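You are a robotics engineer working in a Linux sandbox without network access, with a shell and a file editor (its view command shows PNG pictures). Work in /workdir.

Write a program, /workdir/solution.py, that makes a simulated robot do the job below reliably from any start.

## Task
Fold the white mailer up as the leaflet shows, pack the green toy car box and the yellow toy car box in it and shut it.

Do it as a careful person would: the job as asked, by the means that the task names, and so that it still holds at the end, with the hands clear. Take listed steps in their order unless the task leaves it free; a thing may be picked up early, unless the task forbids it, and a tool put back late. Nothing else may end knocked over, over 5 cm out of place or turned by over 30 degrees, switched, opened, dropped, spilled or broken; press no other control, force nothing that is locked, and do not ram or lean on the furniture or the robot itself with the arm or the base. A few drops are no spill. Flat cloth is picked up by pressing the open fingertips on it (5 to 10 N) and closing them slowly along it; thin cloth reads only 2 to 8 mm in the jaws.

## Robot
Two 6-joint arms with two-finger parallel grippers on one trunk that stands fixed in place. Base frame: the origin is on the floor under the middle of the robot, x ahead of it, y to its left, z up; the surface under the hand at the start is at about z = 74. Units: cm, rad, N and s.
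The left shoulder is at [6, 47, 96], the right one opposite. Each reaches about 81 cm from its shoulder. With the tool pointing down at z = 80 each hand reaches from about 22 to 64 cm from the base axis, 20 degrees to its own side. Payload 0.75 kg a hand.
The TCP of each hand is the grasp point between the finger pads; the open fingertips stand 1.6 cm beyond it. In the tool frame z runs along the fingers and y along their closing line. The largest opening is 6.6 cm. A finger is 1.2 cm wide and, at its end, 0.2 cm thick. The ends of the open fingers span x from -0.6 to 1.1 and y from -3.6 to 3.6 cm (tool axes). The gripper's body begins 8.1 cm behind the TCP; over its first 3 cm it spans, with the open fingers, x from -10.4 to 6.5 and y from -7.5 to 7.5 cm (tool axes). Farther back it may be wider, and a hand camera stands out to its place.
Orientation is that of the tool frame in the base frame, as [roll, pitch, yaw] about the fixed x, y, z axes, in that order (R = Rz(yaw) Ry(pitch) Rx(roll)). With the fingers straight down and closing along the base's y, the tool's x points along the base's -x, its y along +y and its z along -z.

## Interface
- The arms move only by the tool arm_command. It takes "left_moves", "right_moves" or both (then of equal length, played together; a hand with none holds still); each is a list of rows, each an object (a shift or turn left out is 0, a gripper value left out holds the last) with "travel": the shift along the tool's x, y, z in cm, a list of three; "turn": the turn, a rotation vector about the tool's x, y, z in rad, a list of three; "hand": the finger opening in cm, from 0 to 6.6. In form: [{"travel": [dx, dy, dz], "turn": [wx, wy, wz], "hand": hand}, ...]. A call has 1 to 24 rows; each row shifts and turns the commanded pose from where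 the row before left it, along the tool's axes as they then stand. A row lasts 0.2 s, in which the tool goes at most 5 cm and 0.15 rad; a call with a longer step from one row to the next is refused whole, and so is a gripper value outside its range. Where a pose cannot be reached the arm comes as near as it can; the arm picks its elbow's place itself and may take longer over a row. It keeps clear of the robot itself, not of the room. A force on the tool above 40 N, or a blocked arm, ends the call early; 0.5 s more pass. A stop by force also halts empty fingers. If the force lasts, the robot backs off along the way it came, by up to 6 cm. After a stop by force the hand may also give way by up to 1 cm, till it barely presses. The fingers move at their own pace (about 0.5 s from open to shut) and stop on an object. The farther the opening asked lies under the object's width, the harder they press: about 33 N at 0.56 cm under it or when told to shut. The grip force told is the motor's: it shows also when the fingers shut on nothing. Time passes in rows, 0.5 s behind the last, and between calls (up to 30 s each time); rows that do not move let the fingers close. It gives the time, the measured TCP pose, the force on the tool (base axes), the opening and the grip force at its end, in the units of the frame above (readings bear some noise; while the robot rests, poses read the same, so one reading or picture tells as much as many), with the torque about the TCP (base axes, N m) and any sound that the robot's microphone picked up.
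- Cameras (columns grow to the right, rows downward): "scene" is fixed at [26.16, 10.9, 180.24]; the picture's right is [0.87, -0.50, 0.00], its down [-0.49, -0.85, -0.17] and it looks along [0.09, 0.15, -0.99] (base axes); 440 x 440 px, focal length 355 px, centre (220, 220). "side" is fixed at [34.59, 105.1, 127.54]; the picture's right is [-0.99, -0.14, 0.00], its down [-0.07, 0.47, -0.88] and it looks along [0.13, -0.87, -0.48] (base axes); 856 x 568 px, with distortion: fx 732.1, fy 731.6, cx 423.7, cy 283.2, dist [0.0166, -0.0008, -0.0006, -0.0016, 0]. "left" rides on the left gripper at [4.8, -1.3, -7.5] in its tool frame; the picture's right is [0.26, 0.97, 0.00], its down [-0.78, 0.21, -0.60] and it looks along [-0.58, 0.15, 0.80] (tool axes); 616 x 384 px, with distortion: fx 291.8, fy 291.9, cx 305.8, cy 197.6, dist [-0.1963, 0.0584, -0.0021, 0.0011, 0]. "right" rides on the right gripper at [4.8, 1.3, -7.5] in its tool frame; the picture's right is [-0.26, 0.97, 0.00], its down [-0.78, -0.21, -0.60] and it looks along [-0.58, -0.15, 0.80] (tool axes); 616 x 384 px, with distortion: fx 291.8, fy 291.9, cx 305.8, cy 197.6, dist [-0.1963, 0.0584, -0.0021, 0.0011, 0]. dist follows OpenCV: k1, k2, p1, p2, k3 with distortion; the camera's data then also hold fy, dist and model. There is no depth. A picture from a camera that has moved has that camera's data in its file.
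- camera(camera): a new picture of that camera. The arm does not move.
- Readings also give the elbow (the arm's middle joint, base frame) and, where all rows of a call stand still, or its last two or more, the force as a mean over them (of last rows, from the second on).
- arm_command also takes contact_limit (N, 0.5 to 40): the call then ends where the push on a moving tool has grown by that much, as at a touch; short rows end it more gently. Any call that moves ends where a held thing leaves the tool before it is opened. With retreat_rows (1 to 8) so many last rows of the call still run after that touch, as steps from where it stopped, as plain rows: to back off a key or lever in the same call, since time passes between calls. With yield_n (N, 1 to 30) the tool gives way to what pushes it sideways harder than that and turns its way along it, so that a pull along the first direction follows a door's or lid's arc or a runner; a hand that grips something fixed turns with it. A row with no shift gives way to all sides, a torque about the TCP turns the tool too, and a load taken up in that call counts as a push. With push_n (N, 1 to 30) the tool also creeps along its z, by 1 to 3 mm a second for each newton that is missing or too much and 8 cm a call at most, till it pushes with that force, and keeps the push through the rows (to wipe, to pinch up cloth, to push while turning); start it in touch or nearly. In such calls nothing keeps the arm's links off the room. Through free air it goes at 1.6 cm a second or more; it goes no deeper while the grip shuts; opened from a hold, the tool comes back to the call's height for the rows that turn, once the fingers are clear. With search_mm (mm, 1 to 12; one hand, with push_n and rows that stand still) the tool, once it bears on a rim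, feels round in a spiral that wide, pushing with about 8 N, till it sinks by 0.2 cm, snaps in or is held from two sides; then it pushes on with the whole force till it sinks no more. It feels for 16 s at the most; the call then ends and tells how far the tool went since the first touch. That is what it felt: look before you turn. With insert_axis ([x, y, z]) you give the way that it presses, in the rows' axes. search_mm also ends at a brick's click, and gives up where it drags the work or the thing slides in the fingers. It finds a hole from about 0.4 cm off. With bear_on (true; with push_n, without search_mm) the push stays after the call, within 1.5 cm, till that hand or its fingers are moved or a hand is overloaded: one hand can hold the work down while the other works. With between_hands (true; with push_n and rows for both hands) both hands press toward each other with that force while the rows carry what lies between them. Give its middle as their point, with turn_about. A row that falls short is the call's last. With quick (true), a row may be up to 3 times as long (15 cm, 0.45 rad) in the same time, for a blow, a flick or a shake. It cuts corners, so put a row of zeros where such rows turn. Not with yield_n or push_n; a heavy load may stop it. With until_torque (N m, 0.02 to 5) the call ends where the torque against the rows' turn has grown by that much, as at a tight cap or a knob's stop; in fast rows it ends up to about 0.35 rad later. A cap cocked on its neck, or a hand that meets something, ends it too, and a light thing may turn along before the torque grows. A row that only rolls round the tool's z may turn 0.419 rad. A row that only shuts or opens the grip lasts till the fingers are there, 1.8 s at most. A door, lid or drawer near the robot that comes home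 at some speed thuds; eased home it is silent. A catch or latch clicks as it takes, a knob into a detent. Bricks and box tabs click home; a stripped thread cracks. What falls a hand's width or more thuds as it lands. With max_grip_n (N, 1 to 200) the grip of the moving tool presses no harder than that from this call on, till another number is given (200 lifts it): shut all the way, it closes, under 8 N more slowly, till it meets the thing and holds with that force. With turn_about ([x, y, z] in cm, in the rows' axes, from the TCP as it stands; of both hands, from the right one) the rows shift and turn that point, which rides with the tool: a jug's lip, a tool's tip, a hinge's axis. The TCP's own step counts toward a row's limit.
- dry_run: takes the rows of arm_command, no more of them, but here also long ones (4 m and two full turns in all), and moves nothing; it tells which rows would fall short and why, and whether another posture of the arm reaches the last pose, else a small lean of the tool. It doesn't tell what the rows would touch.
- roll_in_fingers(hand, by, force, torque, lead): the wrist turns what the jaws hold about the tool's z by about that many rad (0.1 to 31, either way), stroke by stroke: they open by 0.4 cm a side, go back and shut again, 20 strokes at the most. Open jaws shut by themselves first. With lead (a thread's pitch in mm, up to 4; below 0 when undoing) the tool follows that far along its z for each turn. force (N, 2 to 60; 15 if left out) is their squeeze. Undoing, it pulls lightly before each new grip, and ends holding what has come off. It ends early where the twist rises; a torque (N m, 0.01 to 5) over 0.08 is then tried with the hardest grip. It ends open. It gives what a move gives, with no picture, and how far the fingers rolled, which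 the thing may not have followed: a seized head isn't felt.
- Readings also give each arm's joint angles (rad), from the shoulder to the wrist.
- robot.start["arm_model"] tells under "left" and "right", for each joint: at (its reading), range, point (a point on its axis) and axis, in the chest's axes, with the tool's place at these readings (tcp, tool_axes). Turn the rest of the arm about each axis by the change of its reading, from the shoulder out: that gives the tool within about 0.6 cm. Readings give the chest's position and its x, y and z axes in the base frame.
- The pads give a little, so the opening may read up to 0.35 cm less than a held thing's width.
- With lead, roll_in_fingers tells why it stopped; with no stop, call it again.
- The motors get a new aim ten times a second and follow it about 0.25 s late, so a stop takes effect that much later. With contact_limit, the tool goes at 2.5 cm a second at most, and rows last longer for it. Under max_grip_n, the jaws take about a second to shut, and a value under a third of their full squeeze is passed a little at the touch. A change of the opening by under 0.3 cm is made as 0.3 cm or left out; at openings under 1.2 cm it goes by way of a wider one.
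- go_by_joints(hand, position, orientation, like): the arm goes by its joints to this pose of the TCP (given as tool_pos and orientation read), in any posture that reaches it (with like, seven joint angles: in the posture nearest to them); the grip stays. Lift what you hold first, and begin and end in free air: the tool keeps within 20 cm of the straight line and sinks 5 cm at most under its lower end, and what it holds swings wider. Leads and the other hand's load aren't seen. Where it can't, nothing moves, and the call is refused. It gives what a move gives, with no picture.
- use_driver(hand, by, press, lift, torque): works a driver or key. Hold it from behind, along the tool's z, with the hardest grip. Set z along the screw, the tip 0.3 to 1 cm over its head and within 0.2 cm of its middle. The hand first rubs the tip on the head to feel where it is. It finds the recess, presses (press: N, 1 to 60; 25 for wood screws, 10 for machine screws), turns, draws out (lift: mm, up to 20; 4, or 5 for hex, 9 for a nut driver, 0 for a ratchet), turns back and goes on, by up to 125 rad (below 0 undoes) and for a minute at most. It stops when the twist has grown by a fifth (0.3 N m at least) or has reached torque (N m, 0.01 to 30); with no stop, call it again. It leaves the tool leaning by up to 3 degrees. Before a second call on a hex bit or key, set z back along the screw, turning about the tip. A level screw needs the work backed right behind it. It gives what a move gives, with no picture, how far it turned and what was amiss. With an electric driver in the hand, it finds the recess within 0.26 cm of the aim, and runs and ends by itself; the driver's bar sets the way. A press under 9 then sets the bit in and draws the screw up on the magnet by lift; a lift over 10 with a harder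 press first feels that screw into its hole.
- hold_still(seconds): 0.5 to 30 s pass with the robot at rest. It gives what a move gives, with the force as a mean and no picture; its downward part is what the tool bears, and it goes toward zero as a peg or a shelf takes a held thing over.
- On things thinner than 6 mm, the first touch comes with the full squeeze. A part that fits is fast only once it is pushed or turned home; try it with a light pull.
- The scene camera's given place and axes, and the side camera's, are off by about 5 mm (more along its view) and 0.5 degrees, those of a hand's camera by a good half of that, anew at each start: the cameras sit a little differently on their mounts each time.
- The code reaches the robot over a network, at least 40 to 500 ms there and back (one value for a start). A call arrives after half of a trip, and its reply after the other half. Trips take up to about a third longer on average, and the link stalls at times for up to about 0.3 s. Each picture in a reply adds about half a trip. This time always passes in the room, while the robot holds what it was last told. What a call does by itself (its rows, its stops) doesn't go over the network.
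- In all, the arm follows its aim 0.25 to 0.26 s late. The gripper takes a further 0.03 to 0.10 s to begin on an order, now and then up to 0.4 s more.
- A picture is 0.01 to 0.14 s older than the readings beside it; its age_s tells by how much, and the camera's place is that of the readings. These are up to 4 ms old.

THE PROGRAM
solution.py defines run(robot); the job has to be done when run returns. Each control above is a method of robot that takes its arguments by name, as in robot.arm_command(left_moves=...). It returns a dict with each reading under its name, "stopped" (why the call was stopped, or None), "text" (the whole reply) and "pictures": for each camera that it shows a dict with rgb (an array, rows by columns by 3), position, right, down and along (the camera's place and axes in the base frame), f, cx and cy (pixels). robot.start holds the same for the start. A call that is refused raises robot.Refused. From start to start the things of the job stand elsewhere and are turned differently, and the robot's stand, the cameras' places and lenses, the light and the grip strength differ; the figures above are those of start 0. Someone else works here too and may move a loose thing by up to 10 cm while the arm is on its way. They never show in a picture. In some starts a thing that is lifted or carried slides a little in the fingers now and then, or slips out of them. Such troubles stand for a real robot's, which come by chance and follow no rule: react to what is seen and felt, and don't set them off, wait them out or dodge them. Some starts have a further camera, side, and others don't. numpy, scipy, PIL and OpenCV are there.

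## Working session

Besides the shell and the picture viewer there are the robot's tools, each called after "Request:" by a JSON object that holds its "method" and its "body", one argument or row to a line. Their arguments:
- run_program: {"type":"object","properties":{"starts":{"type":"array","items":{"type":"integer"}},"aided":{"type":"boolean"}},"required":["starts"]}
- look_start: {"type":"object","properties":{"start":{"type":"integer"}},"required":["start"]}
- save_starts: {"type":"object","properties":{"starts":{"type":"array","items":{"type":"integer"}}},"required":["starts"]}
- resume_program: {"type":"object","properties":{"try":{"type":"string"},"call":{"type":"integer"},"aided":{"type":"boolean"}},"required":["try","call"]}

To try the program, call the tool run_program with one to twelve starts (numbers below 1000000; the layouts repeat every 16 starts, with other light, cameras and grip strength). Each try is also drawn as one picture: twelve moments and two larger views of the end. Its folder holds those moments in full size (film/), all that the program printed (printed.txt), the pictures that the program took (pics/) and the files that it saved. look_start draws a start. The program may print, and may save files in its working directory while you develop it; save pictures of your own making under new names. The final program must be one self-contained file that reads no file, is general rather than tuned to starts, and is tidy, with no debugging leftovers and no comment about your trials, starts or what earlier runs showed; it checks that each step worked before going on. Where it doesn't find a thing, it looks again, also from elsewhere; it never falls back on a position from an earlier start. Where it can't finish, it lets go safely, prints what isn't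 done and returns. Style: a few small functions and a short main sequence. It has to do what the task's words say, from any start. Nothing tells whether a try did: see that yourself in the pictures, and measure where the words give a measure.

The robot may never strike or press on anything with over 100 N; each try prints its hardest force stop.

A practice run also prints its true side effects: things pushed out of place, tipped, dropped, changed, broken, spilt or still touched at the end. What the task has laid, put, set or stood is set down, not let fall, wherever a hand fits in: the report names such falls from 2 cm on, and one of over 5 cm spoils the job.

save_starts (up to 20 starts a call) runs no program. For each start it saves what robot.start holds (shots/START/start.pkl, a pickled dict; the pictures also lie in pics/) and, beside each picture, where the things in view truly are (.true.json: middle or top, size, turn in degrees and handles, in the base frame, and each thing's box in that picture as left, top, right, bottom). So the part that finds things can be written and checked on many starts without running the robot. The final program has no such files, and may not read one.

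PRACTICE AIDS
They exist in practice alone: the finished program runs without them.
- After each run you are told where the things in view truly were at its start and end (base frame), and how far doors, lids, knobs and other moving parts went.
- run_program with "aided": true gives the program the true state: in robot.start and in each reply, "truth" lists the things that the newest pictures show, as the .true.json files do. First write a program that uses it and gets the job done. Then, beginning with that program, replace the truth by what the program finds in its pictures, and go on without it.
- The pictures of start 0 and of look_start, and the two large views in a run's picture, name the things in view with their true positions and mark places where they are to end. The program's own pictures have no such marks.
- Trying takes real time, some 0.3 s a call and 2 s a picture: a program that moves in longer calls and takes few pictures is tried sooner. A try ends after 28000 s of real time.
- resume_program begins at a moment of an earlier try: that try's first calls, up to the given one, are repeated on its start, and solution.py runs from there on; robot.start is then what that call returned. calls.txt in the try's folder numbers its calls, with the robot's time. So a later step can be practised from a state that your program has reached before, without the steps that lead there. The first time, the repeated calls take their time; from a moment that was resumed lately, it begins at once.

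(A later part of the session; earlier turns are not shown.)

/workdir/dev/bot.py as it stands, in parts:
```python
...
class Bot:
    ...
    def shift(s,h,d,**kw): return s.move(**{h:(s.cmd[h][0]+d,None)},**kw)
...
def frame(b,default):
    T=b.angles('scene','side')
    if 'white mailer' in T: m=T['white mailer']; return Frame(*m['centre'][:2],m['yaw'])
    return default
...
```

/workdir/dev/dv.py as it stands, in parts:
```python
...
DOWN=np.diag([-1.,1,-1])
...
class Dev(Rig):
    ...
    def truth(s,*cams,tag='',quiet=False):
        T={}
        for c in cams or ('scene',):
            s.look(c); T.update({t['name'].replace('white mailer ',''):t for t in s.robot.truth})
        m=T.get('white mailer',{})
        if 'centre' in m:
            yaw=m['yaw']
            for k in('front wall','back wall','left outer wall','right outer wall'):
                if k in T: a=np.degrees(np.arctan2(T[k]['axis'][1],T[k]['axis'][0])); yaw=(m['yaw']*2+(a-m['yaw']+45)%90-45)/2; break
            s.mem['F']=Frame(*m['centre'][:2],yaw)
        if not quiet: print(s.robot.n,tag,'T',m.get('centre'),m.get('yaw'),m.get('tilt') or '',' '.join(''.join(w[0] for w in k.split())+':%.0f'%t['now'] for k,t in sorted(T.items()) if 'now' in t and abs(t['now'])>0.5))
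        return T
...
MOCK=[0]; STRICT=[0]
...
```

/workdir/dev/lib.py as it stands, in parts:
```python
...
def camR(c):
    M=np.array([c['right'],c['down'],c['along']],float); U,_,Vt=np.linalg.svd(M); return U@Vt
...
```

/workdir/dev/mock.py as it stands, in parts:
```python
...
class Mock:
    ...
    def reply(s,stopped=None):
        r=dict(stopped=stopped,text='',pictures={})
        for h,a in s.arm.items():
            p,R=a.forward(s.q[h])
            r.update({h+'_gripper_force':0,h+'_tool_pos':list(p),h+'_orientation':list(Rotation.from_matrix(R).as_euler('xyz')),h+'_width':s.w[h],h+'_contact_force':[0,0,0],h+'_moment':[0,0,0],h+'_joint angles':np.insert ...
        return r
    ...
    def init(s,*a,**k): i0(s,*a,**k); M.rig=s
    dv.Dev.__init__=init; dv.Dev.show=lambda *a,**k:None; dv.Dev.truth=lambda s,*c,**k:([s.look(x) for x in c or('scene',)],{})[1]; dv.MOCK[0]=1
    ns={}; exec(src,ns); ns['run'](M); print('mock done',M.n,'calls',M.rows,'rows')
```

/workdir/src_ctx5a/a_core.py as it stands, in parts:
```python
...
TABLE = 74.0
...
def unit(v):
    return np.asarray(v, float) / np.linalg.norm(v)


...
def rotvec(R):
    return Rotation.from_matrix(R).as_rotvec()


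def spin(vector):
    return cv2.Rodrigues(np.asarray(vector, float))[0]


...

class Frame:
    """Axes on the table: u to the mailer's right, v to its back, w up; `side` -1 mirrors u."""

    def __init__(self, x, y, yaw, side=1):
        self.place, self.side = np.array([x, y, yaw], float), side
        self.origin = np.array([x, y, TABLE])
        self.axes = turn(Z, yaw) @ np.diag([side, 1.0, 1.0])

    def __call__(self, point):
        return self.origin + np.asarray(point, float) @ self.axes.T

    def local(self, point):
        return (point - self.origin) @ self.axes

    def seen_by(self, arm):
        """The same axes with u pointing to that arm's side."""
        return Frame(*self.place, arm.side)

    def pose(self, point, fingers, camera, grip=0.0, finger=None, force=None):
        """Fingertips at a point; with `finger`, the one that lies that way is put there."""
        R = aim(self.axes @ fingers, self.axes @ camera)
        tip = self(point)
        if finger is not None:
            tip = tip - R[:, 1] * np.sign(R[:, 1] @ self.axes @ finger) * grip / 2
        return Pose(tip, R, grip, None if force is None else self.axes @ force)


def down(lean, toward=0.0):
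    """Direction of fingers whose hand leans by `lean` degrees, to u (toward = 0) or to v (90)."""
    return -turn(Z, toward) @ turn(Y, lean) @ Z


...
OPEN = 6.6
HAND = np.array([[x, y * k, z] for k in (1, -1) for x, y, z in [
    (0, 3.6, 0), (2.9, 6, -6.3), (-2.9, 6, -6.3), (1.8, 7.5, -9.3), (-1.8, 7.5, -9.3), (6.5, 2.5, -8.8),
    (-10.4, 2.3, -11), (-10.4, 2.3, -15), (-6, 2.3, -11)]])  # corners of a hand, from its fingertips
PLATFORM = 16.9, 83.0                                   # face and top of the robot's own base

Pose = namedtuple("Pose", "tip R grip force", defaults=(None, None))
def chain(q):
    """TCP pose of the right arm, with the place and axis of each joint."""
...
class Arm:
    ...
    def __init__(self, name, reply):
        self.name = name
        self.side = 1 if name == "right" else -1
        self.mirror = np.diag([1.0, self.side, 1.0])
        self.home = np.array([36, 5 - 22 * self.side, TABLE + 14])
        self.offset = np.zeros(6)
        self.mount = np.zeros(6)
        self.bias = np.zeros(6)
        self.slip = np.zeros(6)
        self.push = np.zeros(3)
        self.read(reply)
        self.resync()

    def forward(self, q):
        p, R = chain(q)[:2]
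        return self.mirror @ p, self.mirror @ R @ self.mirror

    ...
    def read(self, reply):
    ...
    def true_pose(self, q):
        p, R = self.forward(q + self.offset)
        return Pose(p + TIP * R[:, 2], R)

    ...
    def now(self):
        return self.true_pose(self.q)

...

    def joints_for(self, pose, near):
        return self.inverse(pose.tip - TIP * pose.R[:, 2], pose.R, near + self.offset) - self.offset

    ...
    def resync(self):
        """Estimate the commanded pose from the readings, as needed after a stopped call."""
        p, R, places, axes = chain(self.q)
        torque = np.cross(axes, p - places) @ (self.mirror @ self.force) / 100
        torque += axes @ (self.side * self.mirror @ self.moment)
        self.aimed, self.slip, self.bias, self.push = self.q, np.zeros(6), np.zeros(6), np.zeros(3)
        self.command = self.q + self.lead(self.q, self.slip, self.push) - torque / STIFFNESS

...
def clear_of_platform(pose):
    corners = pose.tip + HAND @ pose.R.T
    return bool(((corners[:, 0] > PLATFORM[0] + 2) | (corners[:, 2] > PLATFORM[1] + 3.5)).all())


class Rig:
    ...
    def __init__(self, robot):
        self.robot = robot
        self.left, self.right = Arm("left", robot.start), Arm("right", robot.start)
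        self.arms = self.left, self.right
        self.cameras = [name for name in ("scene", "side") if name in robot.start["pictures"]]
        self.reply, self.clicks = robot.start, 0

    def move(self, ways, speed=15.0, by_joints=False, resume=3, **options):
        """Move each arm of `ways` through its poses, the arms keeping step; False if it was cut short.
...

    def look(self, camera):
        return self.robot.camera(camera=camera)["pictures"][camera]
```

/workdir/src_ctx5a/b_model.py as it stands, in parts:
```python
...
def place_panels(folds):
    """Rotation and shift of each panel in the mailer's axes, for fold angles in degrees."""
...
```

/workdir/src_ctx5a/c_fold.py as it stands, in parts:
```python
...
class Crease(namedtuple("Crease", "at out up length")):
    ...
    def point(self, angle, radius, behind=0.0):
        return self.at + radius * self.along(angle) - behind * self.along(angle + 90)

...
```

View /workdir/view/a.png

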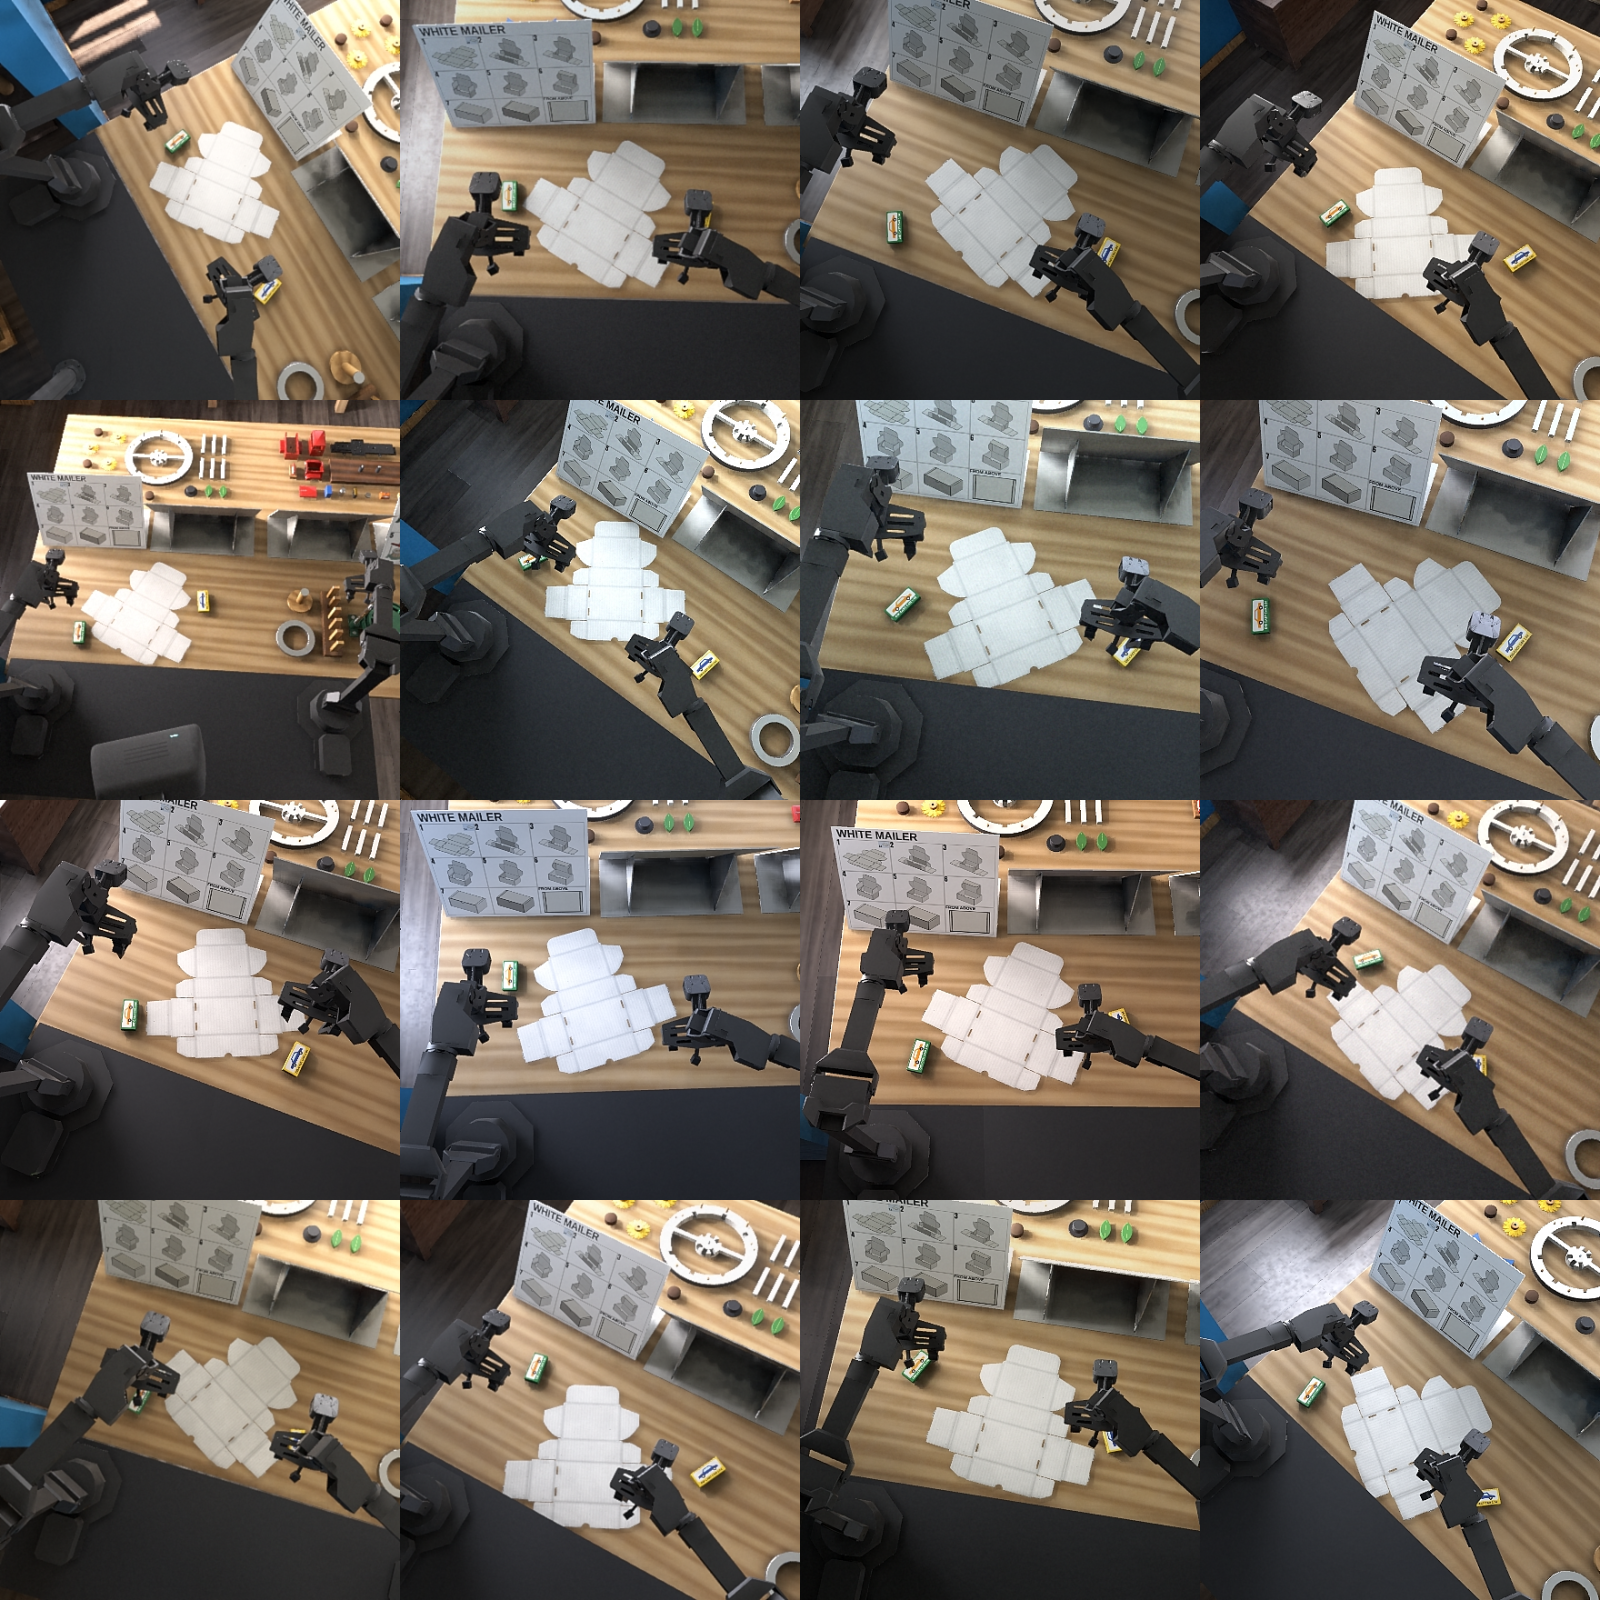

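```bash
cd /workdir; python3 - <<'E'
import pickle,json,numpy as np
st=pickle.load(open('shots/4/start.pkl','rb'))
print({k:v for k,v in st.items() if k not in('pictures','arm_model','text')})
for n,p in st['pictures'].items(): print(n,{k:v for k,v in p.items() if k!='rgb'})
for s in range(16):
    st=pickle.load(open(f'shots/{s}/start.pkl','rb')); T=json.load(open(f'shots/{s}/pics/000_scene.true.json'))
    T=T if isinstance(T,list) else T['things']
    m=[t for t in T if t['name']=='white mailer']
    print(s,st['left_tool_pos'],st['right_tool_pos'],m and (m[0]['centre'],m[0]['size'],m[0]['yaw']))
print([ (t['name'],t.get('centre'),t.get('size')) for t in json.load(open(f'shots/4/pics/000_scene.true.json')) if 'mailer' not in t['name'] and t.get('centre',[99])[0]<70])
E
git -C /workdir status 2>&1 | head -1
```

```text
{'stopped': None, 't': 0.0, 'left_tool_pos': [30.35, 39.13, 105.44], 'left_orientation': [3.135, -0.017, 3.14], 'left_contact_force': [0.3, 1.0, 0.0], 'left_moment': [0.0, 0.01, -0.03], 'left_width': 6.59, 'left_gripper_force': 0.1, 'left_joint angles': [0.314, -0.328, 0.0, 1.929, 0.0, 1.56, 0.312], 'left_elbow': [2.19, 48.21, 126.31], 'right_tool_pos': [40.99, -55.86, 96.09], 'right_orientation': [3.134, -0.028, 3.14], 'right_contact_force': [0.2, -0.8, -0.6], 'right_moment': [0.01, -0.04, -0.01], 'right_width': 6.59, 'right_gripper_force': 0.0, 'right_joint angles': [-0.248, 0.075, 0.0, 1.815, 0.0, 1.279, -0.246], 'right_elbow': [13.91, -49.02, 125.51], 'chest position': [-0.0, 0.01, 95.99], 'chest axes': [[1.0, 0.0, 0.0], [0.0, 1.0, 0.0], [0.0, 0.0, 1.0]]}
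scene {'position': array([-19.31,  -7.49, 224.79]), 'right': array([ 0.0723, -0.9974,  0.    ]), 'down': array([-0.9103, -0.066 , -0.4086]), 'along': array([ 0.4075,  0.0295, -0.9127]), 'f': 473.1, 'cx': 220.0, 'cy': 220.0, 'age_s': 0.027}
right {'position': array([ 36.29, -54.58, 103.66]), 'right': array([2.574e-01, 9.663e-01, 5.000e-04]), 'down': array([ 0.7913, -0.2111,  0.5738]), 'along': array([ 0.5546, -0.1473, -0.819 ]), 'f': 291.8, 'cx': 305.8, 'cy': 197.6, 'fy': 291.9, 'dist': array([-0.1963,  0.0584, -0.0021,  0.0011,  0.    ]), 'model': 'radial', 'age_s': 0.027}
left {'position': array([ 25.61,  37.7 , 112.95]), 'right': array([-0.2551,  0.9669,  0.0123]), 'down': array([0.7868, 0.2002, 0.5839]), 'along': array([ 0.5621,  0.1586, -0.8117]), 'f': 291.8, 'cx': 305.8, 'cy': 197.6, 'fy': 291.9, 'dist': array([-0.1963,  0.0584, -0.0021,  0.0011,  0.    ]), 'model': 'radial', 'age_s': 0.032}
side {'position': array([-35.13, -70.12, 135.11]), 'right': array([ 0.6585, -0.7526,  0.    ]), 'down': array([-0.2801, -0.2451, -0.9282]), 'along': array([ 0.6985,  0.6112, -0.3722]), 'f': 650.1, 'cx': 423.7, 'cy': 283.2, 'fy': 649.6, 'dist': array([ 0.0166, -0.0008, -0.0006, -0.0016,  0.    ]), 'model': 'radial', 'age_s': 0.022}
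0 [33.0, 47.22, 103.48] [28.64, 0.38, 99.1] ([40.4, 23.9, 74.1], [17.6, 10.8, 0.3], -54.0)
1 [29.55, 38.33, 104.67] [28.62, 0.7, 98.22] ([35.4, 20.0, 74.1], [17.6, 10.8, 0.3], -120.0)
2 [37.62, 46.25, 107.27] [28.58, 1.7, 97.38] ([37.0, 20.6, 74.1], [17.6, 10.8, 0.3], -117.0)
3 [31.14, 48.43, 104.4] [28.31, 3.87, 96.66] ([33.5, 20.8, 74.1], [17.6, 10.8, 0.3], -52.0)
4 [30.35, 39.13, 105.44] [40.99, -55.86, 96.09] ([35.4, 21.0, 74.1], [17.6, 10.8, 0.3], -115.0)
5 [33.82, 38.86, 97.67] [28.33, 3.22, 94.04] ([39.1, 21.1, 74.1], [17.6, 10.8, 0.3], -56.0)
6 [36.3, 44.09, 105.33] [28.55, 1.45, 94.11] ([34.3, 20.4, 74.1], [17.6, 10.8, 0.3], -60.0)
7 [36.22, 44.98, 96.91] [28.64, -0.34, 98.68] ([36.8, 15.8, 74.1], [17.6, 10.8, 0.3], -125.0)
8 [32.29, 43.64, 107.52] [35.02, 0.68, 96.81] ([38.4, 18.1, 74.1], [17.6, 10.8, 0.3], -68.0)
9 [33.1, 43.83, 99.14] [28.58, -0.06, 94.18] ([36.3, 21.0, 74.1], [17.6, 10.8, 0.3], -75.0)
10 [42.28, 42.16, 100.23] [28.56, 1.01, 94.12] ([37.6, 20.2, 74.1], [17.6, 10.8, 0.3], -113.0)
11 [32.71, 37.11, 99.3] [28.38, 3.38, 97.26] ([32.8, 22.4, 74.1], [17.6, 10.8, 0.3], -107.0)
12 [34.69, 34.92, 104.5] [28.67, -1.15, 101.01] ([35.6, 16.8, 74.1], [17.6, 10.8, 0.3], -121.0)
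13 [34.91, 44.93, 102.57] [28.52, 1.59, 94.17] ([31.7, 17.0, 74.1], [17.6, 10.8, 0.3], -64.0)
14 [43.0, 36.5, 106.9] [34.92, -3.34, 98.35] ([32.3, 14.4, 74.1], [17.6, 10.8, 0.3], -96.0)
15 [34.22, 38.7, 97.78] [28.67, 0.11, 98.89] ([33.2, 21.7, 74.1], [17.6, 10.8, 0.3], -116.0)
bash: line 285: git: command not foundTraceback (most recent call last):
  File "<stdin>", line 10, in <module>
TypeError: string indices must be integers, not 'str'
```

```bash
cd /workdir; mv src/c_fold.py src/e_fold.py; mv src/d_pack.py src/f_pack.py; mv src/e_lid.py src/g_lid.py
cat > src/c_sight.py <<'E'


# ---------------------------------------------------------------- seeing

NAMES = list(PANELS)
FREE_TABLE = (17.5, 65.0), (-45.0, 66.0)
CELL = 0.05


def pattern_cells(points):
    return np.clip((np.asarray(points)[..., :2] + 30) / CELL, 0, 1199)


def pattern_map():
    """The number of the panel at each place of the flat blank."""
    cells = np.full((1200, 1200), -1, np.int16)
    for index, panel in enumerate(PANELS.values()):
        cv2.fillPoly(cells, [pattern_cells(panel.outline).astype(np.int32)], index)
    return cells


def pattern_edges(step=0.45):
    """Points along each panel's outline: the panel's number, the point and the outward direction."""
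    rows = []
    for index, panel in enumerate(PANELS.values()):
        outline = np.array(panel.outline)
        sense = np.sign(cv2.contourArea(outline.astype(np.float32), True))
        for a, b in zip(outline, np.roll(outline, -1, axis=0)):
            count, (du, dv) = max(1, round(np.linalg.norm(b - a) / step)), sense * unit(b - a)
            rows += [[index, *(a + (b - a) * (k + 0.5) / count), CARD / 2, dv, -du, 0] for k in range(count)]
    rows = np.array(rows)
    return rows[:, 0].astype(int), rows[:, 1:4], rows[:, 4:]


PATTERN = pattern_map()
EDGE_PANEL, EDGE_POINT, EDGE_OUT = pattern_edges()


class Shape:
    """The mailer's panels in the room."""

    def __init__(self, frame, folds):
        placed = place_panels(folds).values()
        self.R = np.array([frame.axes @ R for R, _ in placed])
        self.shift = frame([shift for _, shift in placed])

    def world(self, panel, points):
        return np.einsum("...ij,...j->...i", self.R[panel], points) + self.shift[panel]

    def outlines(self):
        return [self.world(k, np.array([[u, v, CARD / 2] for u, v in PANELS[name].outline])) for k, name in enumerate(NAMES)]

    def cast(self, eye, points):
        """The first panel on the ray from the eye through each point (-1: none), and how far beyond the point."""
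        start = np.einsum("kji,kj->ki", self.R, eye - self.shift)
        rays = np.einsum("kji,nj->nki", self.R, points - eye)
        share = (np.where(start[:, 2] > CARD / 2, CARD, 0) - start[:, 2]) / (rays[..., 2] + 1e-9)
        cells = pattern_cells(start + share[..., None] * rays).astype(int)
        share[(PATTERN[cells[..., 1], cells[..., 0]] != np.arange(len(NAMES))) | (share < 0)] = 99
        return np.where(share.min(1) < 99, share.argmin(1), -1), (share.min(1) - 1) * np.linalg.norm(points - eye, axis=1)


class View:
    """A picture with the camera's axes (columns of R) and place; parts of the robot are masked out."""

    def __init__(self, picture, R, eye, hulls=()):
        self.R, self.eye = R, eye
        self.focal = np.array([picture["f"], picture.get("fy", picture["f"])])
        self.centre, self.dist = np.array([picture["cx"], picture["cy"]]), picture.get("dist", np.zeros(5))
        self.rgb = gaussian_filter(np.asarray(picture["rgb"], np.float32), (0.7, 0.7, 0)) + 4
        self.pale = np.minimum(self.rgb[..., 2] / self.rgb[..., 0], 1.1)          # wood is warm, card is not
        self.light = np.log(self.rgb.mean(2))
        self.hidden = np.zeros(self.pale.shape, np.uint8)
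        for hull in hulls:
            self.hide(hull)

    def hide(self, corners):
        between = np.linspace(corners[:, None], corners[None], 12).reshape(-1, 3)
        between = between[self.ahead(between, 0.3)]
        if len(between) > 2:
            outline = cv2.convexHull(np.clip(self.project(between), -3000, 3000).astype(np.int32))
            cv2.fillPoly(self.hidden, [outline], 1)
            cv2.polylines(self.hidden, [outline], True, 1, 12)

    def ahead(self, points, cosine=0.45):
        return (points - self.eye) @ self.R[:, 2] > cosine * np.linalg.norm(points - self.eye, axis=-1)

    def nudged(self, nudge):
        return spin(nudge[:3]) @ self.R, self.eye + nudge[3:]

    def project(self, points, nudge=None):
        R, eye = (self.R, self.eye) if nudge is None else self.nudged(nudge)
        local = (points - eye) @ R
        x, y = np.moveaxis(local[..., :2] / np.maximum(local[..., 2:], 1e-3), -1, 0)
        (k1, k2, p1, p2, k3), r2 = self.dist, x * x + y * y
        gain = 1 + r2 * (k1 + r2 * (k2 + r2 * k3))
        bent = [x * gain + 2 * p1 * x * y + p2 * (r2 + 2 * x * x), y * gain + p1 * (r2 + 2 * y * y) + 2 * p2 * x * y]
        return np.stack(bent, -1) * self.focal + self.centre

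    def sample(self, layer, pixels, outside=np.nan):
        return map_coordinates(layer, [pixels[..., 1], pixels[..., 0]], np.float32, order=1, cval=outside)

    def on_plane(self, points, height=TABLE):
        """Where the rays through the points meet a level plane."""
        drop = np.maximum(self.eye[2] - points[..., 2:], 1e-3)
        return self.eye + (points - self.eye) * (self.eye[2] - height) / drop

    def edges(self, shape, panels=None):
        """The mailer's edges that this view shows: panel, point on it, normal in the picture, whether wood is behind."""
        keep = np.isin(EDGE_PANEL, panels) if panels is not None else slice(None)
        panel, flat, out = EDGE_PANEL[keep], EDGE_POINT[keep], EDGE_OUT[keep]
        sight = self.eye - shape.world(panel, flat)
        sight /= np.linalg.norm(sight, axis=1, keepdims=True)
        facing = (sight * shape.R[panel, :, 2]).sum(1)
        flat = flat + np.sign(facing)[:, None] * CARD / 2 * Z
        at, inside = shape.world(panel, flat), shape.world(panel, flat - 0.2 * out)
        across = np.cross(shape.world(panel, flat + np.cross(out, Z)) - at, sight)
        across *= np.sign(((at - inside) * across).sum(1, keepdims=True)) / np.linalg.norm(across, axis=1, keepdims=True)
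        pixel = self.project(at)
        tangent = self.project(shape.world(panel, flat + 0.02 * np.cross(out, Z))) - pixel
        normal = tangent[:, ::-1] * [1, -1] / (np.linalg.norm(tangent, axis=1, keepdims=True) + 1e-9)
        normal *= np.sign(((self.project(at + 0.02 * across) - pixel) * normal).sum(1, keepdims=True))
        beside, gap = shape.cast(self.eye, at + 0.55 * across)
        flush = (beside >= 0) & (np.abs((shape.R[beside, :, 2] * shape.R[panel, :, 2]).sum(1)) > 0.9) & (gap < 2.5)
        table = self.on_plane(at + across)
        wood = (beside < 0) & np.all([(table[:, k] > low) & (table[:, k] < high) for k, (low, high) in enumerate(FREE_TABLE)], 0)
        seen = (shape.cast(self.eye, inside)[1] > -0.15) & ~flush & self.ahead(at) & (self.sample(self.hidden, pixel, 1) == 0)
        return panel[seen], flat[seen], pixel[seen], normal[seen], wood[seen]

    def contrast(self, pixel, normal, wood, offsets):
        """How much like an edge of card it looks at these offsets along the normals, from 0 to about 1."""
        line = pixel[:, None] + offsets[:, None] * normal[:, None]
        step = lambda layer: self.sample(layer, line - normal[:, None]) - self.sample(layer, line + normal[:, None])
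        strength = np.where(wood[:, None], step(self.pale) / 0.16, np.abs(step(self.light)) / 0.22)
        return np.nan_to_num(strength) * (self.sample(self.hidden, line, 1) == 0)

    def match(self, shape, reach):
        """Edges of the mailer with the pixel where each is found, within `reach` pixels."""
        panel, flat, pixel, normal, wood = self.edges(shape)
        offsets = np.arange(-reach - 0.5, reach + 0.6, 0.5)
        strength = self.contrast(pixel, normal, wood, offsets)
        peaks = (strength[:, 1:-1] >= strength[:, :-2]) & (strength[:, 1:-1] > strength[:, 2:])
        best = (np.minimum(strength[:, 1:-1], 1) * peaks * (1 - 0.4 * np.abs(offsets[1:-1]) / reach)).argmax(1)
        a, b, c = (strength[np.arange(len(best)), best + k] for k in range(3))
        offset = offsets[best + 1] + 0.25 * np.clip((a - c) / np.minimum(a - 2 * b + c, -1e-6), -1, 1)
        found = (b > 0.35) & peaks.any(1)
        weight = np.where(wood, 1.0, 0.5)
        return [array[found] for array in (panel, flat, pixel + offset[:, None] * normal, normal, weight)]

    def score(self, shape, panels=None, slack=1.5):
        """Evidence for the mailer's edges: about +0.5 for each that is there, -0.5 for each that is not."""
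        _, _, pixel, normal, wood = self.edges(shape, panels)
        strength = np.clip(self.contrast(pixel, normal, wood, np.linspace(-slack, slack, 5)).max(1), 0, 1)
        return np.where(wood, strength - 0.45, 0.7 * (strength - 0.4))


def fit(views, slacks, place, folds, flaps, reaches, place_slack=5.0):
    """Adjust the mailer's place, the angles of `flaps` and the cameras' poses until the edges agree with the views.

    Slacks tell how far each may be off (cameras: degrees, cm); gives the place and the folds.
    """
    slack = np.r_[[place_slack] * 3, [10.0] * len(flaps), np.ravel([[np.radians(a)] * 3 + [b] * 3 for a, b in slacks])]

    def unpack(z):
        x = np.zeros(len(slack))
        x[slack > 0] = z * slack[slack > 0]
        bent = {name: folds.get(name, 0.0) + change for name, change in zip(flaps, x[3:])}
        return place + x[:3], {**folds, **bent}, x[3 + len(flaps):].reshape(-1, 6)

    def errors(z, matches, scale):
        moved, bent, nudges = unpack(z)
        shape = Shape(Frame(*moved), bent)
        rows = [weight * np.arctan(((view.project(shape.world(panel, flat), nudge) - pixel) * normal).sum(1) / scale)
                for view, nudge, (panel, flat, pixel, normal, weight) in zip(views, nudges, matches)]
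        return np.r_[np.concatenate(rows), z]

    z, poses = np.zeros((slack > 0).sum()), [(view.R, view.eye) for view in views]
    for reach in reaches:
        moved, bent, nudges = unpack(z)
        matches = []
        for view, nudge, pose in zip(views, nudges, poses):
            view.R, view.eye = view.nudged(nudge)
            matches.append(view.match(Shape(Frame(*moved), bent), reach))
            view.R, view.eye = pose
        z = least_squares(errors, z, args=(matches, max(1.0, reach / 2.5)), max_nfev=8).x
    place, folds, nudges = unpack(z)
    for view, nudge in zip(views, nudges):
        view.R, view.eye = view.nudged(nudge)
    return place, folds


def table_map(view, layer, cell):
    """A layer of the view as it lies on the free table, rows along x; what is not seen is nan."""
    x, y = (np.arange(low, high, cell) for low, high in FREE_TABLE)
    points = np.stack([*np.meshgrid(x, y, indexing="ij"), np.full((len(x), len(y)), TABLE)], -1)
    pixels = view.project(points)
    return np.where(view.ahead(points) & (view.sample(view.hidden, pixels, 1) == 0), view.sample(layer, pixels), np.nan)


def search(view, place, folds, yaws, cell=0.4):
    """The place on the table where the mailer's silhouette best covers what is pale."""
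    pale = table_map(view, view.pale, cell)
    wood = np.nanmedian(pale)
    card = np.nan_to_num(np.clip((pale - wood) / 0.13 - 1.2, -1, 1))
    half, found = round(34 / cell), []
    card = np.pad(card, half).astype(np.float32)
    for yaw in yaws:
        mask = np.zeros((2 * half + 1,) * 2, np.uint8)
        for outline in Shape(Frame(*place[:2], yaw), folds).outlines():
            cells = (view.on_plane(outline)[:, :2] - place[:2]) / cell + half
            cv2.fillPoly(mask, [np.round(cells[:, ::-1]).astype(np.int32)], 1)
        template = 2.0 * mask - cv2.dilate(mask, np.ones((9, 9), np.uint8))
        _, best, _, (column, row) = cv2.minMaxLoc(cv2.matchTemplate(card, template.astype(np.float32), cv2.TM_CCORR))
        found.append((best, FREE_TABLE[0][0] + row * cell, FREE_TABLE[1][0] + column * cell, yaw))
    return np.array(max(found)[1:])
E
cat > /tmp/t1.py <<'E'
import sys; sys.path.insert(0,'/workdir/dev')
from dv import *
import time
for s in range(16):
    st=pickle.load(open(f'/workdir/shots/{s}/start.pkl','rb')); p=st['pictures']['scene']
    T=json.load(open(f'/workdir/shots/{s}/pics/000_scene.true.json')); 
    T=T if isinstance(T,list) else T['things']
    m=[t for t in T if t['name']=='white mailer'][0]
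    t=time.time()
    v=View(p,_lib.camR(p).T,np.array(p['position']))
    a=search(v,np.array([36,20,0.]),{},np.arange(-180,180,4)); t1=time.time()
    b,_=fit([v],[(0,0)],a,{},[],(6,3,2))
    sc=v.score(Shape(Frame(*b),{}))
    print(s,m['centre'][:2],m['yaw'],a,b,b-np.r_[m['centre'][:2],m['yaw']],len(sc),sc.mean().round(2),round(t1-t,2),round(time.time()-t1,2))
E
python3 /tmp/t1.py
```

```text
Traceback (most recent call last):
  File "/tmp/t1.py", line 10, in <module>
    v=View(p,_lib.camR(p).T,np.array(p['position']))
             ^^^^
NameError: name '_lib' is not defined
```

```bash
cd /workdir; sed -i 's/^import time/import time; from dv import _lib/' /tmp/t1.py; python3 /tmp/t1.py
```

```text
0 [40.4, 23.9] -54.0 [ 39.5  25.  -52. ] [ 39.64  24.86 -53.34] [-0.76  0.96  0.66] 365 0.51 0.21 0.1
1 [35.4, 20.0] -120.0 [  34.3   19.  -120. ] [  34.37   19.33 -120.44] [-1.03 -0.67 -0.44] 365 0.47 0.19 0.09
2 [37.0, 20.6] -117.0 [  36.3   20.2 -116. ] [  36.25   20.3  -116.79] [-0.75 -0.3   0.21] 365 0.47 0.2 0.09
3 [33.5, 20.8] -52.0 [ 34.3  21.  -52. ] [ 34.32  21.14 -52.49] [ 0.82  0.34 -0.49] 365 0.35 0.19 0.09
4 [35.4, 21.0] -115.0 [  36.3   21.  -116. ] [  36.09   20.87 -114.75] [ 0.69 -0.13  0.25] 364 0.51 0.19 0.09
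5 [39.1, 21.1] -56.0 [ 38.7  21.4 -56. ] [ 38.73  21.38 -56.01] [-0.37  0.28 -0.01] 365 0.44 0.21 0.08
6 [34.3, 20.4] -60.0 [ 35.1  20.2 -60. ] [ 35.02  20.47 -60.64] [ 0.72  0.07 -0.64] 364 0.4 0.19 0.09
7 [36.8, 15.8] -125.0 [  37.5   17.  -124. ] [  37.57   17.09 -124.79] [0.77 1.29 0.21] 365 0.37 0.21 0.09
8 [38.4, 18.1] -68.0 [ 38.3  19.4 -68. ] [ 38.23  19.49 -67.24] [-0.17  1.39  0.76] 364 0.47 0.2 0.08
9 [36.3, 21.0] -75.0 [ 35.1  21.8 -76. ] [ 35.21  21.63 -74.58] [-1.09  0.63  0.42] 365 0.52 0.19 0.09
10 [37.6, 20.2] -113.0 [  36.3   20.2 -112. ] [  36.53   20.24 -113.73] [-1.07  0.04 -0.73] 364 0.48 0.19 0.09
11 [32.8, 22.4] -107.0 [  32.7   23.  -108. ] [  32.65   22.89 -107.01] [-0.15  0.49 -0.01] 365 0.39 0.2 0.09
12 [35.6, 16.8] -121.0 [  35.9   17.  -120. ] [  35.92   17.05 -121.38] [ 0.32  0.25 -0.38] 365 0.45 0.21 0.09
13 [31.7, 17.0] -64.0 [ 29.9  16.6 -64. ] [ 29.76  16.68 -64.84] [-1.94 -0.32 -0.84] 365 0.39 0.2 0.09
14 [32.3, 14.4] -96.0 [ 33.1  14.2 -96. ] [ 33.27  14.5  -96.7 ] [ 0.97  0.1  -0.7 ] 365 0.5 0.2 0.1
15 [33.2, 21.7] -116.0 [  32.3   21.  -116. ] [  32.35   21.06 -115.81] [-0.85 -0.64  0.19] 365 0.36 0.2 0.1
```

```bash
cd /workdir; python3 - <<'E'
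s=open('src/a_core.py').read()
a=s.index('HAND = np.array'); b=s.index('PLATFORM =')
s=s[:a]+'''FINGER = np.array([[x * k, y, z] for k in (1, -1) for x, y, z in [   # corners, from the tip of its pad
    (0.6, 0, 0), (0.6, 0.25, 0), (2.9, 0.4, -6.3), (2.9, 2.7, -6.3), (2, 0.6, -9.3), (2, 2.7, -9.3)]])
PALM = np.array([[x, y * k, z] for k in (1, -1) for x, y, z in [     # corners, from the fingertips
    (1.8, 7.5, -9.3), (-1.8, 7.5, -9.3), (1.8, 7.5, -12), (-1.8, 7.5, -12), (6.5, 2.5, -8.8), (6.5, 2.5, -11.2),
    (-10.4, 2.3, -11), (-10.4, 2.3, -15.5), (-6, 2.3, -11)]])
CUBE = np.array([[x, y, z] for x in (1, -1) for y in (1, -1) for z in (1, -1)])
'''+s[b:]
s=s.replace("corners = pose.tip + HAND @ pose.R.T","corners = pose.tip + np.r_[PALM, FINGER + 3.3 * Y, -FINGER * [1, 1, -1] - 3.3 * Y] @ pose.R.T")
s=s.replace('''        self.read(reply)
        self.resync()
''','''        self.read(reply)
        self.resync()
        (p, R), picture = self.read_pose, reply["pictures"][name]
        self.lens_axes, self.lens_place = R.T @ camera_axes(picture), R.T @ (picture["position"] - p)
''',1)
s=s.replace('''    def joints_for(''','''    def lens(self, q):
        """Axes and place of the hand's camera."""
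        p, R = self.forward(q + self.offset)
        return R @ spin(self.mount[:3]) @ self.lens_axes, p + R @ (self.lens_place + self.mount[3:])

    def hulls(self):
        """Corners of the arm's parts: both fingers, then the rest."""
        (tip, R), joints = self.now[:2], chain(self.q + self.offset)[2] @ self.mirror
        fingers = [tip + (FINGER + self.width / 2 * Y) * [1, k, 1] @ R.T for k in (1, -1)]
        line = [*joints[1:4], tip - 12 * R[:, 2]]
        return fingers + [tip + PALM @ R.T] + [np.r_[a + 3.3 * CUBE, b + 3.3 * CUBE] for a, b in zip(line, line[1:])]

    def joints_for(''')
s=s.replace('''class Frame:''','''def camera_axes(picture):
    return Rotation.from_matrix(np.column_stack([picture[key] for key in ("right", "down", "along")])).as_matrix()


class Frame:''')
s=s.replace('''        self.cameras = [name for name in ("scene", "side") if name in robot.start["pictures"]]
''','''        scene = robot.start["pictures"]["scene"]
        self.scene_pose = camera_axes(scene), np.array(scene["position"], float)
''')
s=s.replace('''    def look(self, camera):
        return self.robot.camera(camera=camera)["pictures"][camera]
''','''    def look(self, arm=None):
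        """A new view from a hand's camera, or from the scene camera."""
        name = arm.name if arm else "scene"
        picture = self.robot.camera(camera=name)["pictures"][name]
        hulls = [hull for other in self.arms for hull in other.hulls()[:2 if other is arm else None]]
        return View(picture, *(arm.lens(arm.q) if arm else self.scene_pose), hulls)
''')
open('src/a_core.py','w').write(s)
s=open('dev/dv.py').read()
s=s.replace("s.look(c); T.update","s.robot.camera(camera=c); T.update")
open('dev/dv.py','w').write(s)
E
cat > src/d_mailer.py <<'E'


# ---------------------------------------------------------------- calibration

SURVEY = [  # fingertips, fingers and camera of the poses from which a hand sees the flat blank
    ([11, -3, 13], down(8), -Y),
    ([13, 3, 13], down(20), X),
    ([20, 0, 13], down(68, -10), Z),
    ([10, 6, 14], down(42), -X),
    ([10, 7, 12], down(18, -40), Y),
    ([12, 8, 9], down(50, 8), Y),
    ([11, -3, 7], down(48, 5), -Y),
    ([13, -6, 10], down(22, -95), X - 0.5 * Y),
]


def sight_blank(view, place):
    """Find the pose of a hand's camera from the flat blank; False if the blank is not made out."""
    shape = Shape(Frame(*place), {})
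    _, _, pixel, normal, wood = view.edges(shape)
    shifts = np.mgrid[-56:57:4, -56:57:4].reshape(2, -1).T
    pale = np.where(view.hidden > 0, np.nan, view.pale)
    probe = lambda k: view.sample(pale, shifts[:, None] + (pixel + k * normal)[wood])
    right, below = shifts[sum(np.nansum(np.clip(probe(-k) - probe(k), -0.2, 0.2), 1) for k in (4, 9, 15)).argmax()]
    view.R = view.R @ spin(np.array([below, -right, 0]) / view.focal[0] / 1.1)
    fit([view], [(8, 4)], place, {}, [], (18, 12, 8, 5, 3, 2), place_slack=0)
    score = view.score(shape)
    print('   sight', right, below, len(score), score.mean())
    return len(score) > 70 and score.mean() > 0.3


def adjust(rig, sightings):
    """Fit the errors of the joint readings, of the cameras' mounts and of the scene camera to the sightings."""
    pivot = np.array([37, 10, TABLE])
    slack = np.r_[np.tile(np.r_[np.radians([3.0] * 6 + [0.35] * 3), [0.3] * 3], 2), np.radians(0.6), 1.2, 1.2, 0.05]

    def errors(z):
        x, rows = z * slack, []
        for arm, own in zip(rig.arms, x[:24].reshape(2, 12)):
            arm.offset, arm.mount = own[:6], own[6:]
        twist = spin(x[24] * Z)
        for arm, q, seen_axes, seen_place in sightings:
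            (axes, place), tip = arm.lens(q), arm.true_pose(q).tip
            swing = twist @ seen_axes @ axes.T
            rows += [(pivot + twist @ (seen_place - pivot) + x[25:] + swing @ (tip - place) - tip) / 0.1, rotvec(swing) / 0.005]
        errors.rows = np.reshape(rows, (-1, 6))
        return np.r_[np.arcsinh(np.ravel(rows) / 2) * 2, z]

    z = least_squares(errors, np.zeros(len(slack))).x
    errors(z)
    print('adjust', np.degrees(rig.left.offset), np.degrees(rig.right.offset), rig.left.mount[3:], rig.right.mount[3:], (z * slack)[24:] * [57.3, 1, 1, 1], errors.rows.std(0) * [.1, .1, .1, .29, .29, .29])
    x = z * slack
    moved = lambda R, p: (spin(x[24] * Z) @ R, pivot + spin(x[24] * Z) @ (p - pivot) + x[25:])
    rig.scene_pose = moved(*rig.scene_pose)
    sightings[:] = [(arm, q, *moved(R, p)) for arm, q, R, p in sightings]
E
cat > solution.py <<'E'
import sys; sys.path.insert(0,'/workdir/dev')
from dv import *
def run(robot):
    b=Dev(robot); L,R=b.arms
    rest=lambda a:Pose(np.array([36,8-31*a.side,98.]),DOWN,OPEN)
    b.move({a:rest(a) for a in b.arms},by_joints=True)
    v=b.look(); place=search(v,np.array([36,20,0.]),{},np.arange(-180,180,4))
    place,_=fit([v],[(0,0)],place,{},[],(6,3,2)); print(place)
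    F=Frame(place[0]+1,place[1]-4,-90); S=[]; raw=[]
    for point,fingers,camera in SURVEY:
        b.move({a:F.seen_by(a).pose(point,fingers,camera,OPEN) for a in b.arms},by_joints=True)
        for a in b.arms:
            w=b.look(a); raw.append((a.name,a.q.copy(),b.robot.n))
            if not MOCK[0] and sight_blank(w,place): S.append((a,a.q,w.R,w.eye))
    pickle.dump((place,[(a.name,q,R,p) for a,q,R,p in S],raw),open('sight.pkl','wb'))
    if S: adjust(b,S)
    b.move({a:rest(a) for a in b.arms},by_joints=True)
    v=b.look(); print(fit([v],[(0,0)],place,{},[],(6,3,2))[0]); b.truth()
E
sed -i 's/dv.Dev.truth=lambda s,\*c,\*\*k:(\[s.look(x) for x in c or/dv.Dev.truth=lambda s,*c,**k:([s.robot.camera(camera=x) for x in c or/' dev/mock.py
for s in 14 0 4 13 7; do python3 dev/mock.py $s 2>&1| grep -i 'mock\|fail\|error\|MARK'; done
```

```text
21 ** MOCK {'l step': -0.0}
mock done 36 calls 304 rows
  File "/workdir/dev/mock.py", line 98, in <module>
    ns={}; exec(src,ns); ns['run'](M); print('mock done',M.n,'calls',M.rows,'rows')
    raise Failure(f"the {arm.name} arm cannot reach {b.tip.round()} {q.round(2)}")
dv.Failure: the right arm cannot reach [38. 10. 87.] [0.99 1.03 0.4  0.06 1.61 1.  ]
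  File "/workdir/dev/mock.py", line 98, in <module>
    ns={}; exec(src,ns); ns['run'](M); print('mock done',M.n,'calls',M.rows,'rows')
    raise Failure(f"the {arm.name} arm cannot reach {b.tip.round()} {q.round(2)}")
dv.Failure: the right arm cannot reach [45.  5. 83.] [ 0.72  0.92  1.06  0.95  0.89 -3.01]
22 ** MOCK {'l step': -0.0}
31 ** MOCK {'l plat': -1.5, 'r plat': -1.5}
32 ** MOCK {'l plat': -1.4, 'r plat': -1.5}
mock done 38 calls 318 rows
  File "/workdir/dev/mock.py", line 98, in <module>
    ns={}; exec(src,ns); ns['run'](M); print('mock done',M.n,'calls',M.rows,'rows')
    raise Failure(f"the {arm.name} arm cannot reach {b.tip.round()} {q.round(2)}")
dv.Failure: the right arm cannot reach [47.  1. 83.] [0.64 0.87 1.18 1.01 0.9  3.02]
```

```bash
cd /workdir; cat > /tmp/q.py <<'E'
import sys; sys.path.insert(0,'/workdir/dev')
from dv import *
st=pickle.load(open('/workdir/shots/14/start.pkl','rb'))
for name in('right','left'):
  a=Arm(name,st); F=Frame(37,5,-90).seen_by(a)
  for p,f,c in SURVEY+[([11,12.5,1.3],down(50),Y),([5,5,1.3],down(50,-12),Y),([6.5,8.8,2.6],down(52,25),Y),([1.5,-1.3,.3],down(22),Y+.5*X),([2,-2.3,.3],down(42),Y),([2.5,.3,1],down(18,-90),Y)]:
        print(name,p,a.joints_for(F.pose(p,f,c),POSTURE).round(2))
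E
python3 /tmp/q.py
```

```text
right [11, -3, 13] [0.94 0.49 1.47 0.09 1.07 0.9 ]
right [13, 3, 13] [ 0.75  0.48  1.52  0.32  0.92 -0.99]
right [20, 0, 13] [0.42 0.37 2.3  1.93 0.96 0.48]
right [10, 6, 14] [0.64 0.52 1.57 0.88 0.77 1.64]
right [10, 7, 12] [ 0.83  0.61  1.33  0.02  0.89 -2.3 ]
right [12, 8, 9] [0.52 0.7  1.53 1.13 0.91 2.87]
right [11, -3, 7] [ 0.71  0.52  1.96  1.45  0.66 -0.54]
right [13, -6, 10] [ 1.17  0.44  1.72 -0.47  0.91  0.31]
right [11, 12.5, 1.3] [0.51 0.93 1.37 1.24 0.78 2.74]
right [5, 5, 1.3] [0.76 0.81 1.65 1.75 0.46 2.39]
right [6.5, 8.8, 2.6] [0.57 1.1  0.97 1.01 1.17 3.08]
right [1.5, -1.3, 0.3] [ 0.96  0.87  1.29  0.34  0.7  -1.98]
right [2, -2.3, 0.3] [0.89 0.8  1.61 1.32 0.45 2.88]
right [2.5, 0.3, 1] [ 1.11  0.97  1.04 -0.33  1.02 -1.87]
left [11, -3, 13] [0.79 0.27 1.83 0.12 0.95 0.72]
left [13, 3, 13] [ 0.57  0.3   1.81  0.39  0.87 -1.23]
left [20, 0, 13] [0.08 0.33 2.39 1.64 1.12 0.46]
left [10, 6, 14] [0.44 0.38 1.82 0.95 0.84 1.39]
left [10, 7, 12] [ 0.67  0.4   1.69  0.09  0.75 -2.5 ]
left [12, 8, 9] [0.32 0.59 1.74 1.11 1.   2.67]
left [11, -3, 7] [ 0.47  0.41  2.18  1.42  0.77 -0.75]
left [13, -6, 10] [ 1.05  0.21  2.1  -0.53  0.74  0.3 ]
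left [11, 12.5, 1.3] [0.32 0.83 1.6  1.25 0.87 2.52]
left [5, 5, 1.3] [0.57 0.7  1.93 1.84 0.6  2.11]
left [6.5, 8.8, 2.6] [0.4  0.94 1.31 1.01 1.19 2.84]
left [1.5, -1.3, 0.3] [ 0.83  0.66  1.71  0.52  0.54 -2.3 ]
left [2, -2.3, 0.3] [0.73 0.66 1.95 1.57 0.52 2.44]
left [2.5, 0.3, 1] [ 1.01  0.7   1.58 -0.4   0.73 -1.84]
```

```bash
cd /workdir; cat > /tmp/t2.py <<'E'
import sys; sys.path.insert(0,'/workdir/dev')
from dv import *
tiles=[]
for s in range(16):
    st=pickle.load(open(f'/workdir/shots/{s}/start.pkl','rb')); row=[]
    for name in('green','yellow'):
      for cam in('scene','left' if name=='green' else 'right'):
        p=st['pictures'][cam]; T=json.load(open(f'/workdir/shots/{s}/pics/000_scene.true.json'))['things']+json.load(open(f'/workdir/shots/{s}/pics/000_side.true.json'))['things']
        m=[t for t in T if t['name'].startswith(name+' toy')]
        if not m: row.append(np.zeros((100,100,3),'u1')); continue
        v=View(p,camera_axes(p),np.array(p['position'])); g=np.linspace(8,-8,100)
        P=np.stack([*np.meshgrid(m[0]['centre'][0]+g,m[0]['centre'][1]+g,indexing='ij'),np.full((100,100),75.8)],-1); q=v.project(P).astype('f4')
        row.append(cv2.remap(p['rgb'],q[...,0],q[...,1],cv2.INTER_LINEAR)[...,::-1])
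    tiles.append(np.hstack(row))
cv2.imwrite('/workdir/view/a.png',np.vstack([np.hstack(tiles[i:i+3]) for i in range(0,15,3)]))
E
python3 /tmp/t2.py
```

```text
(no output)
```

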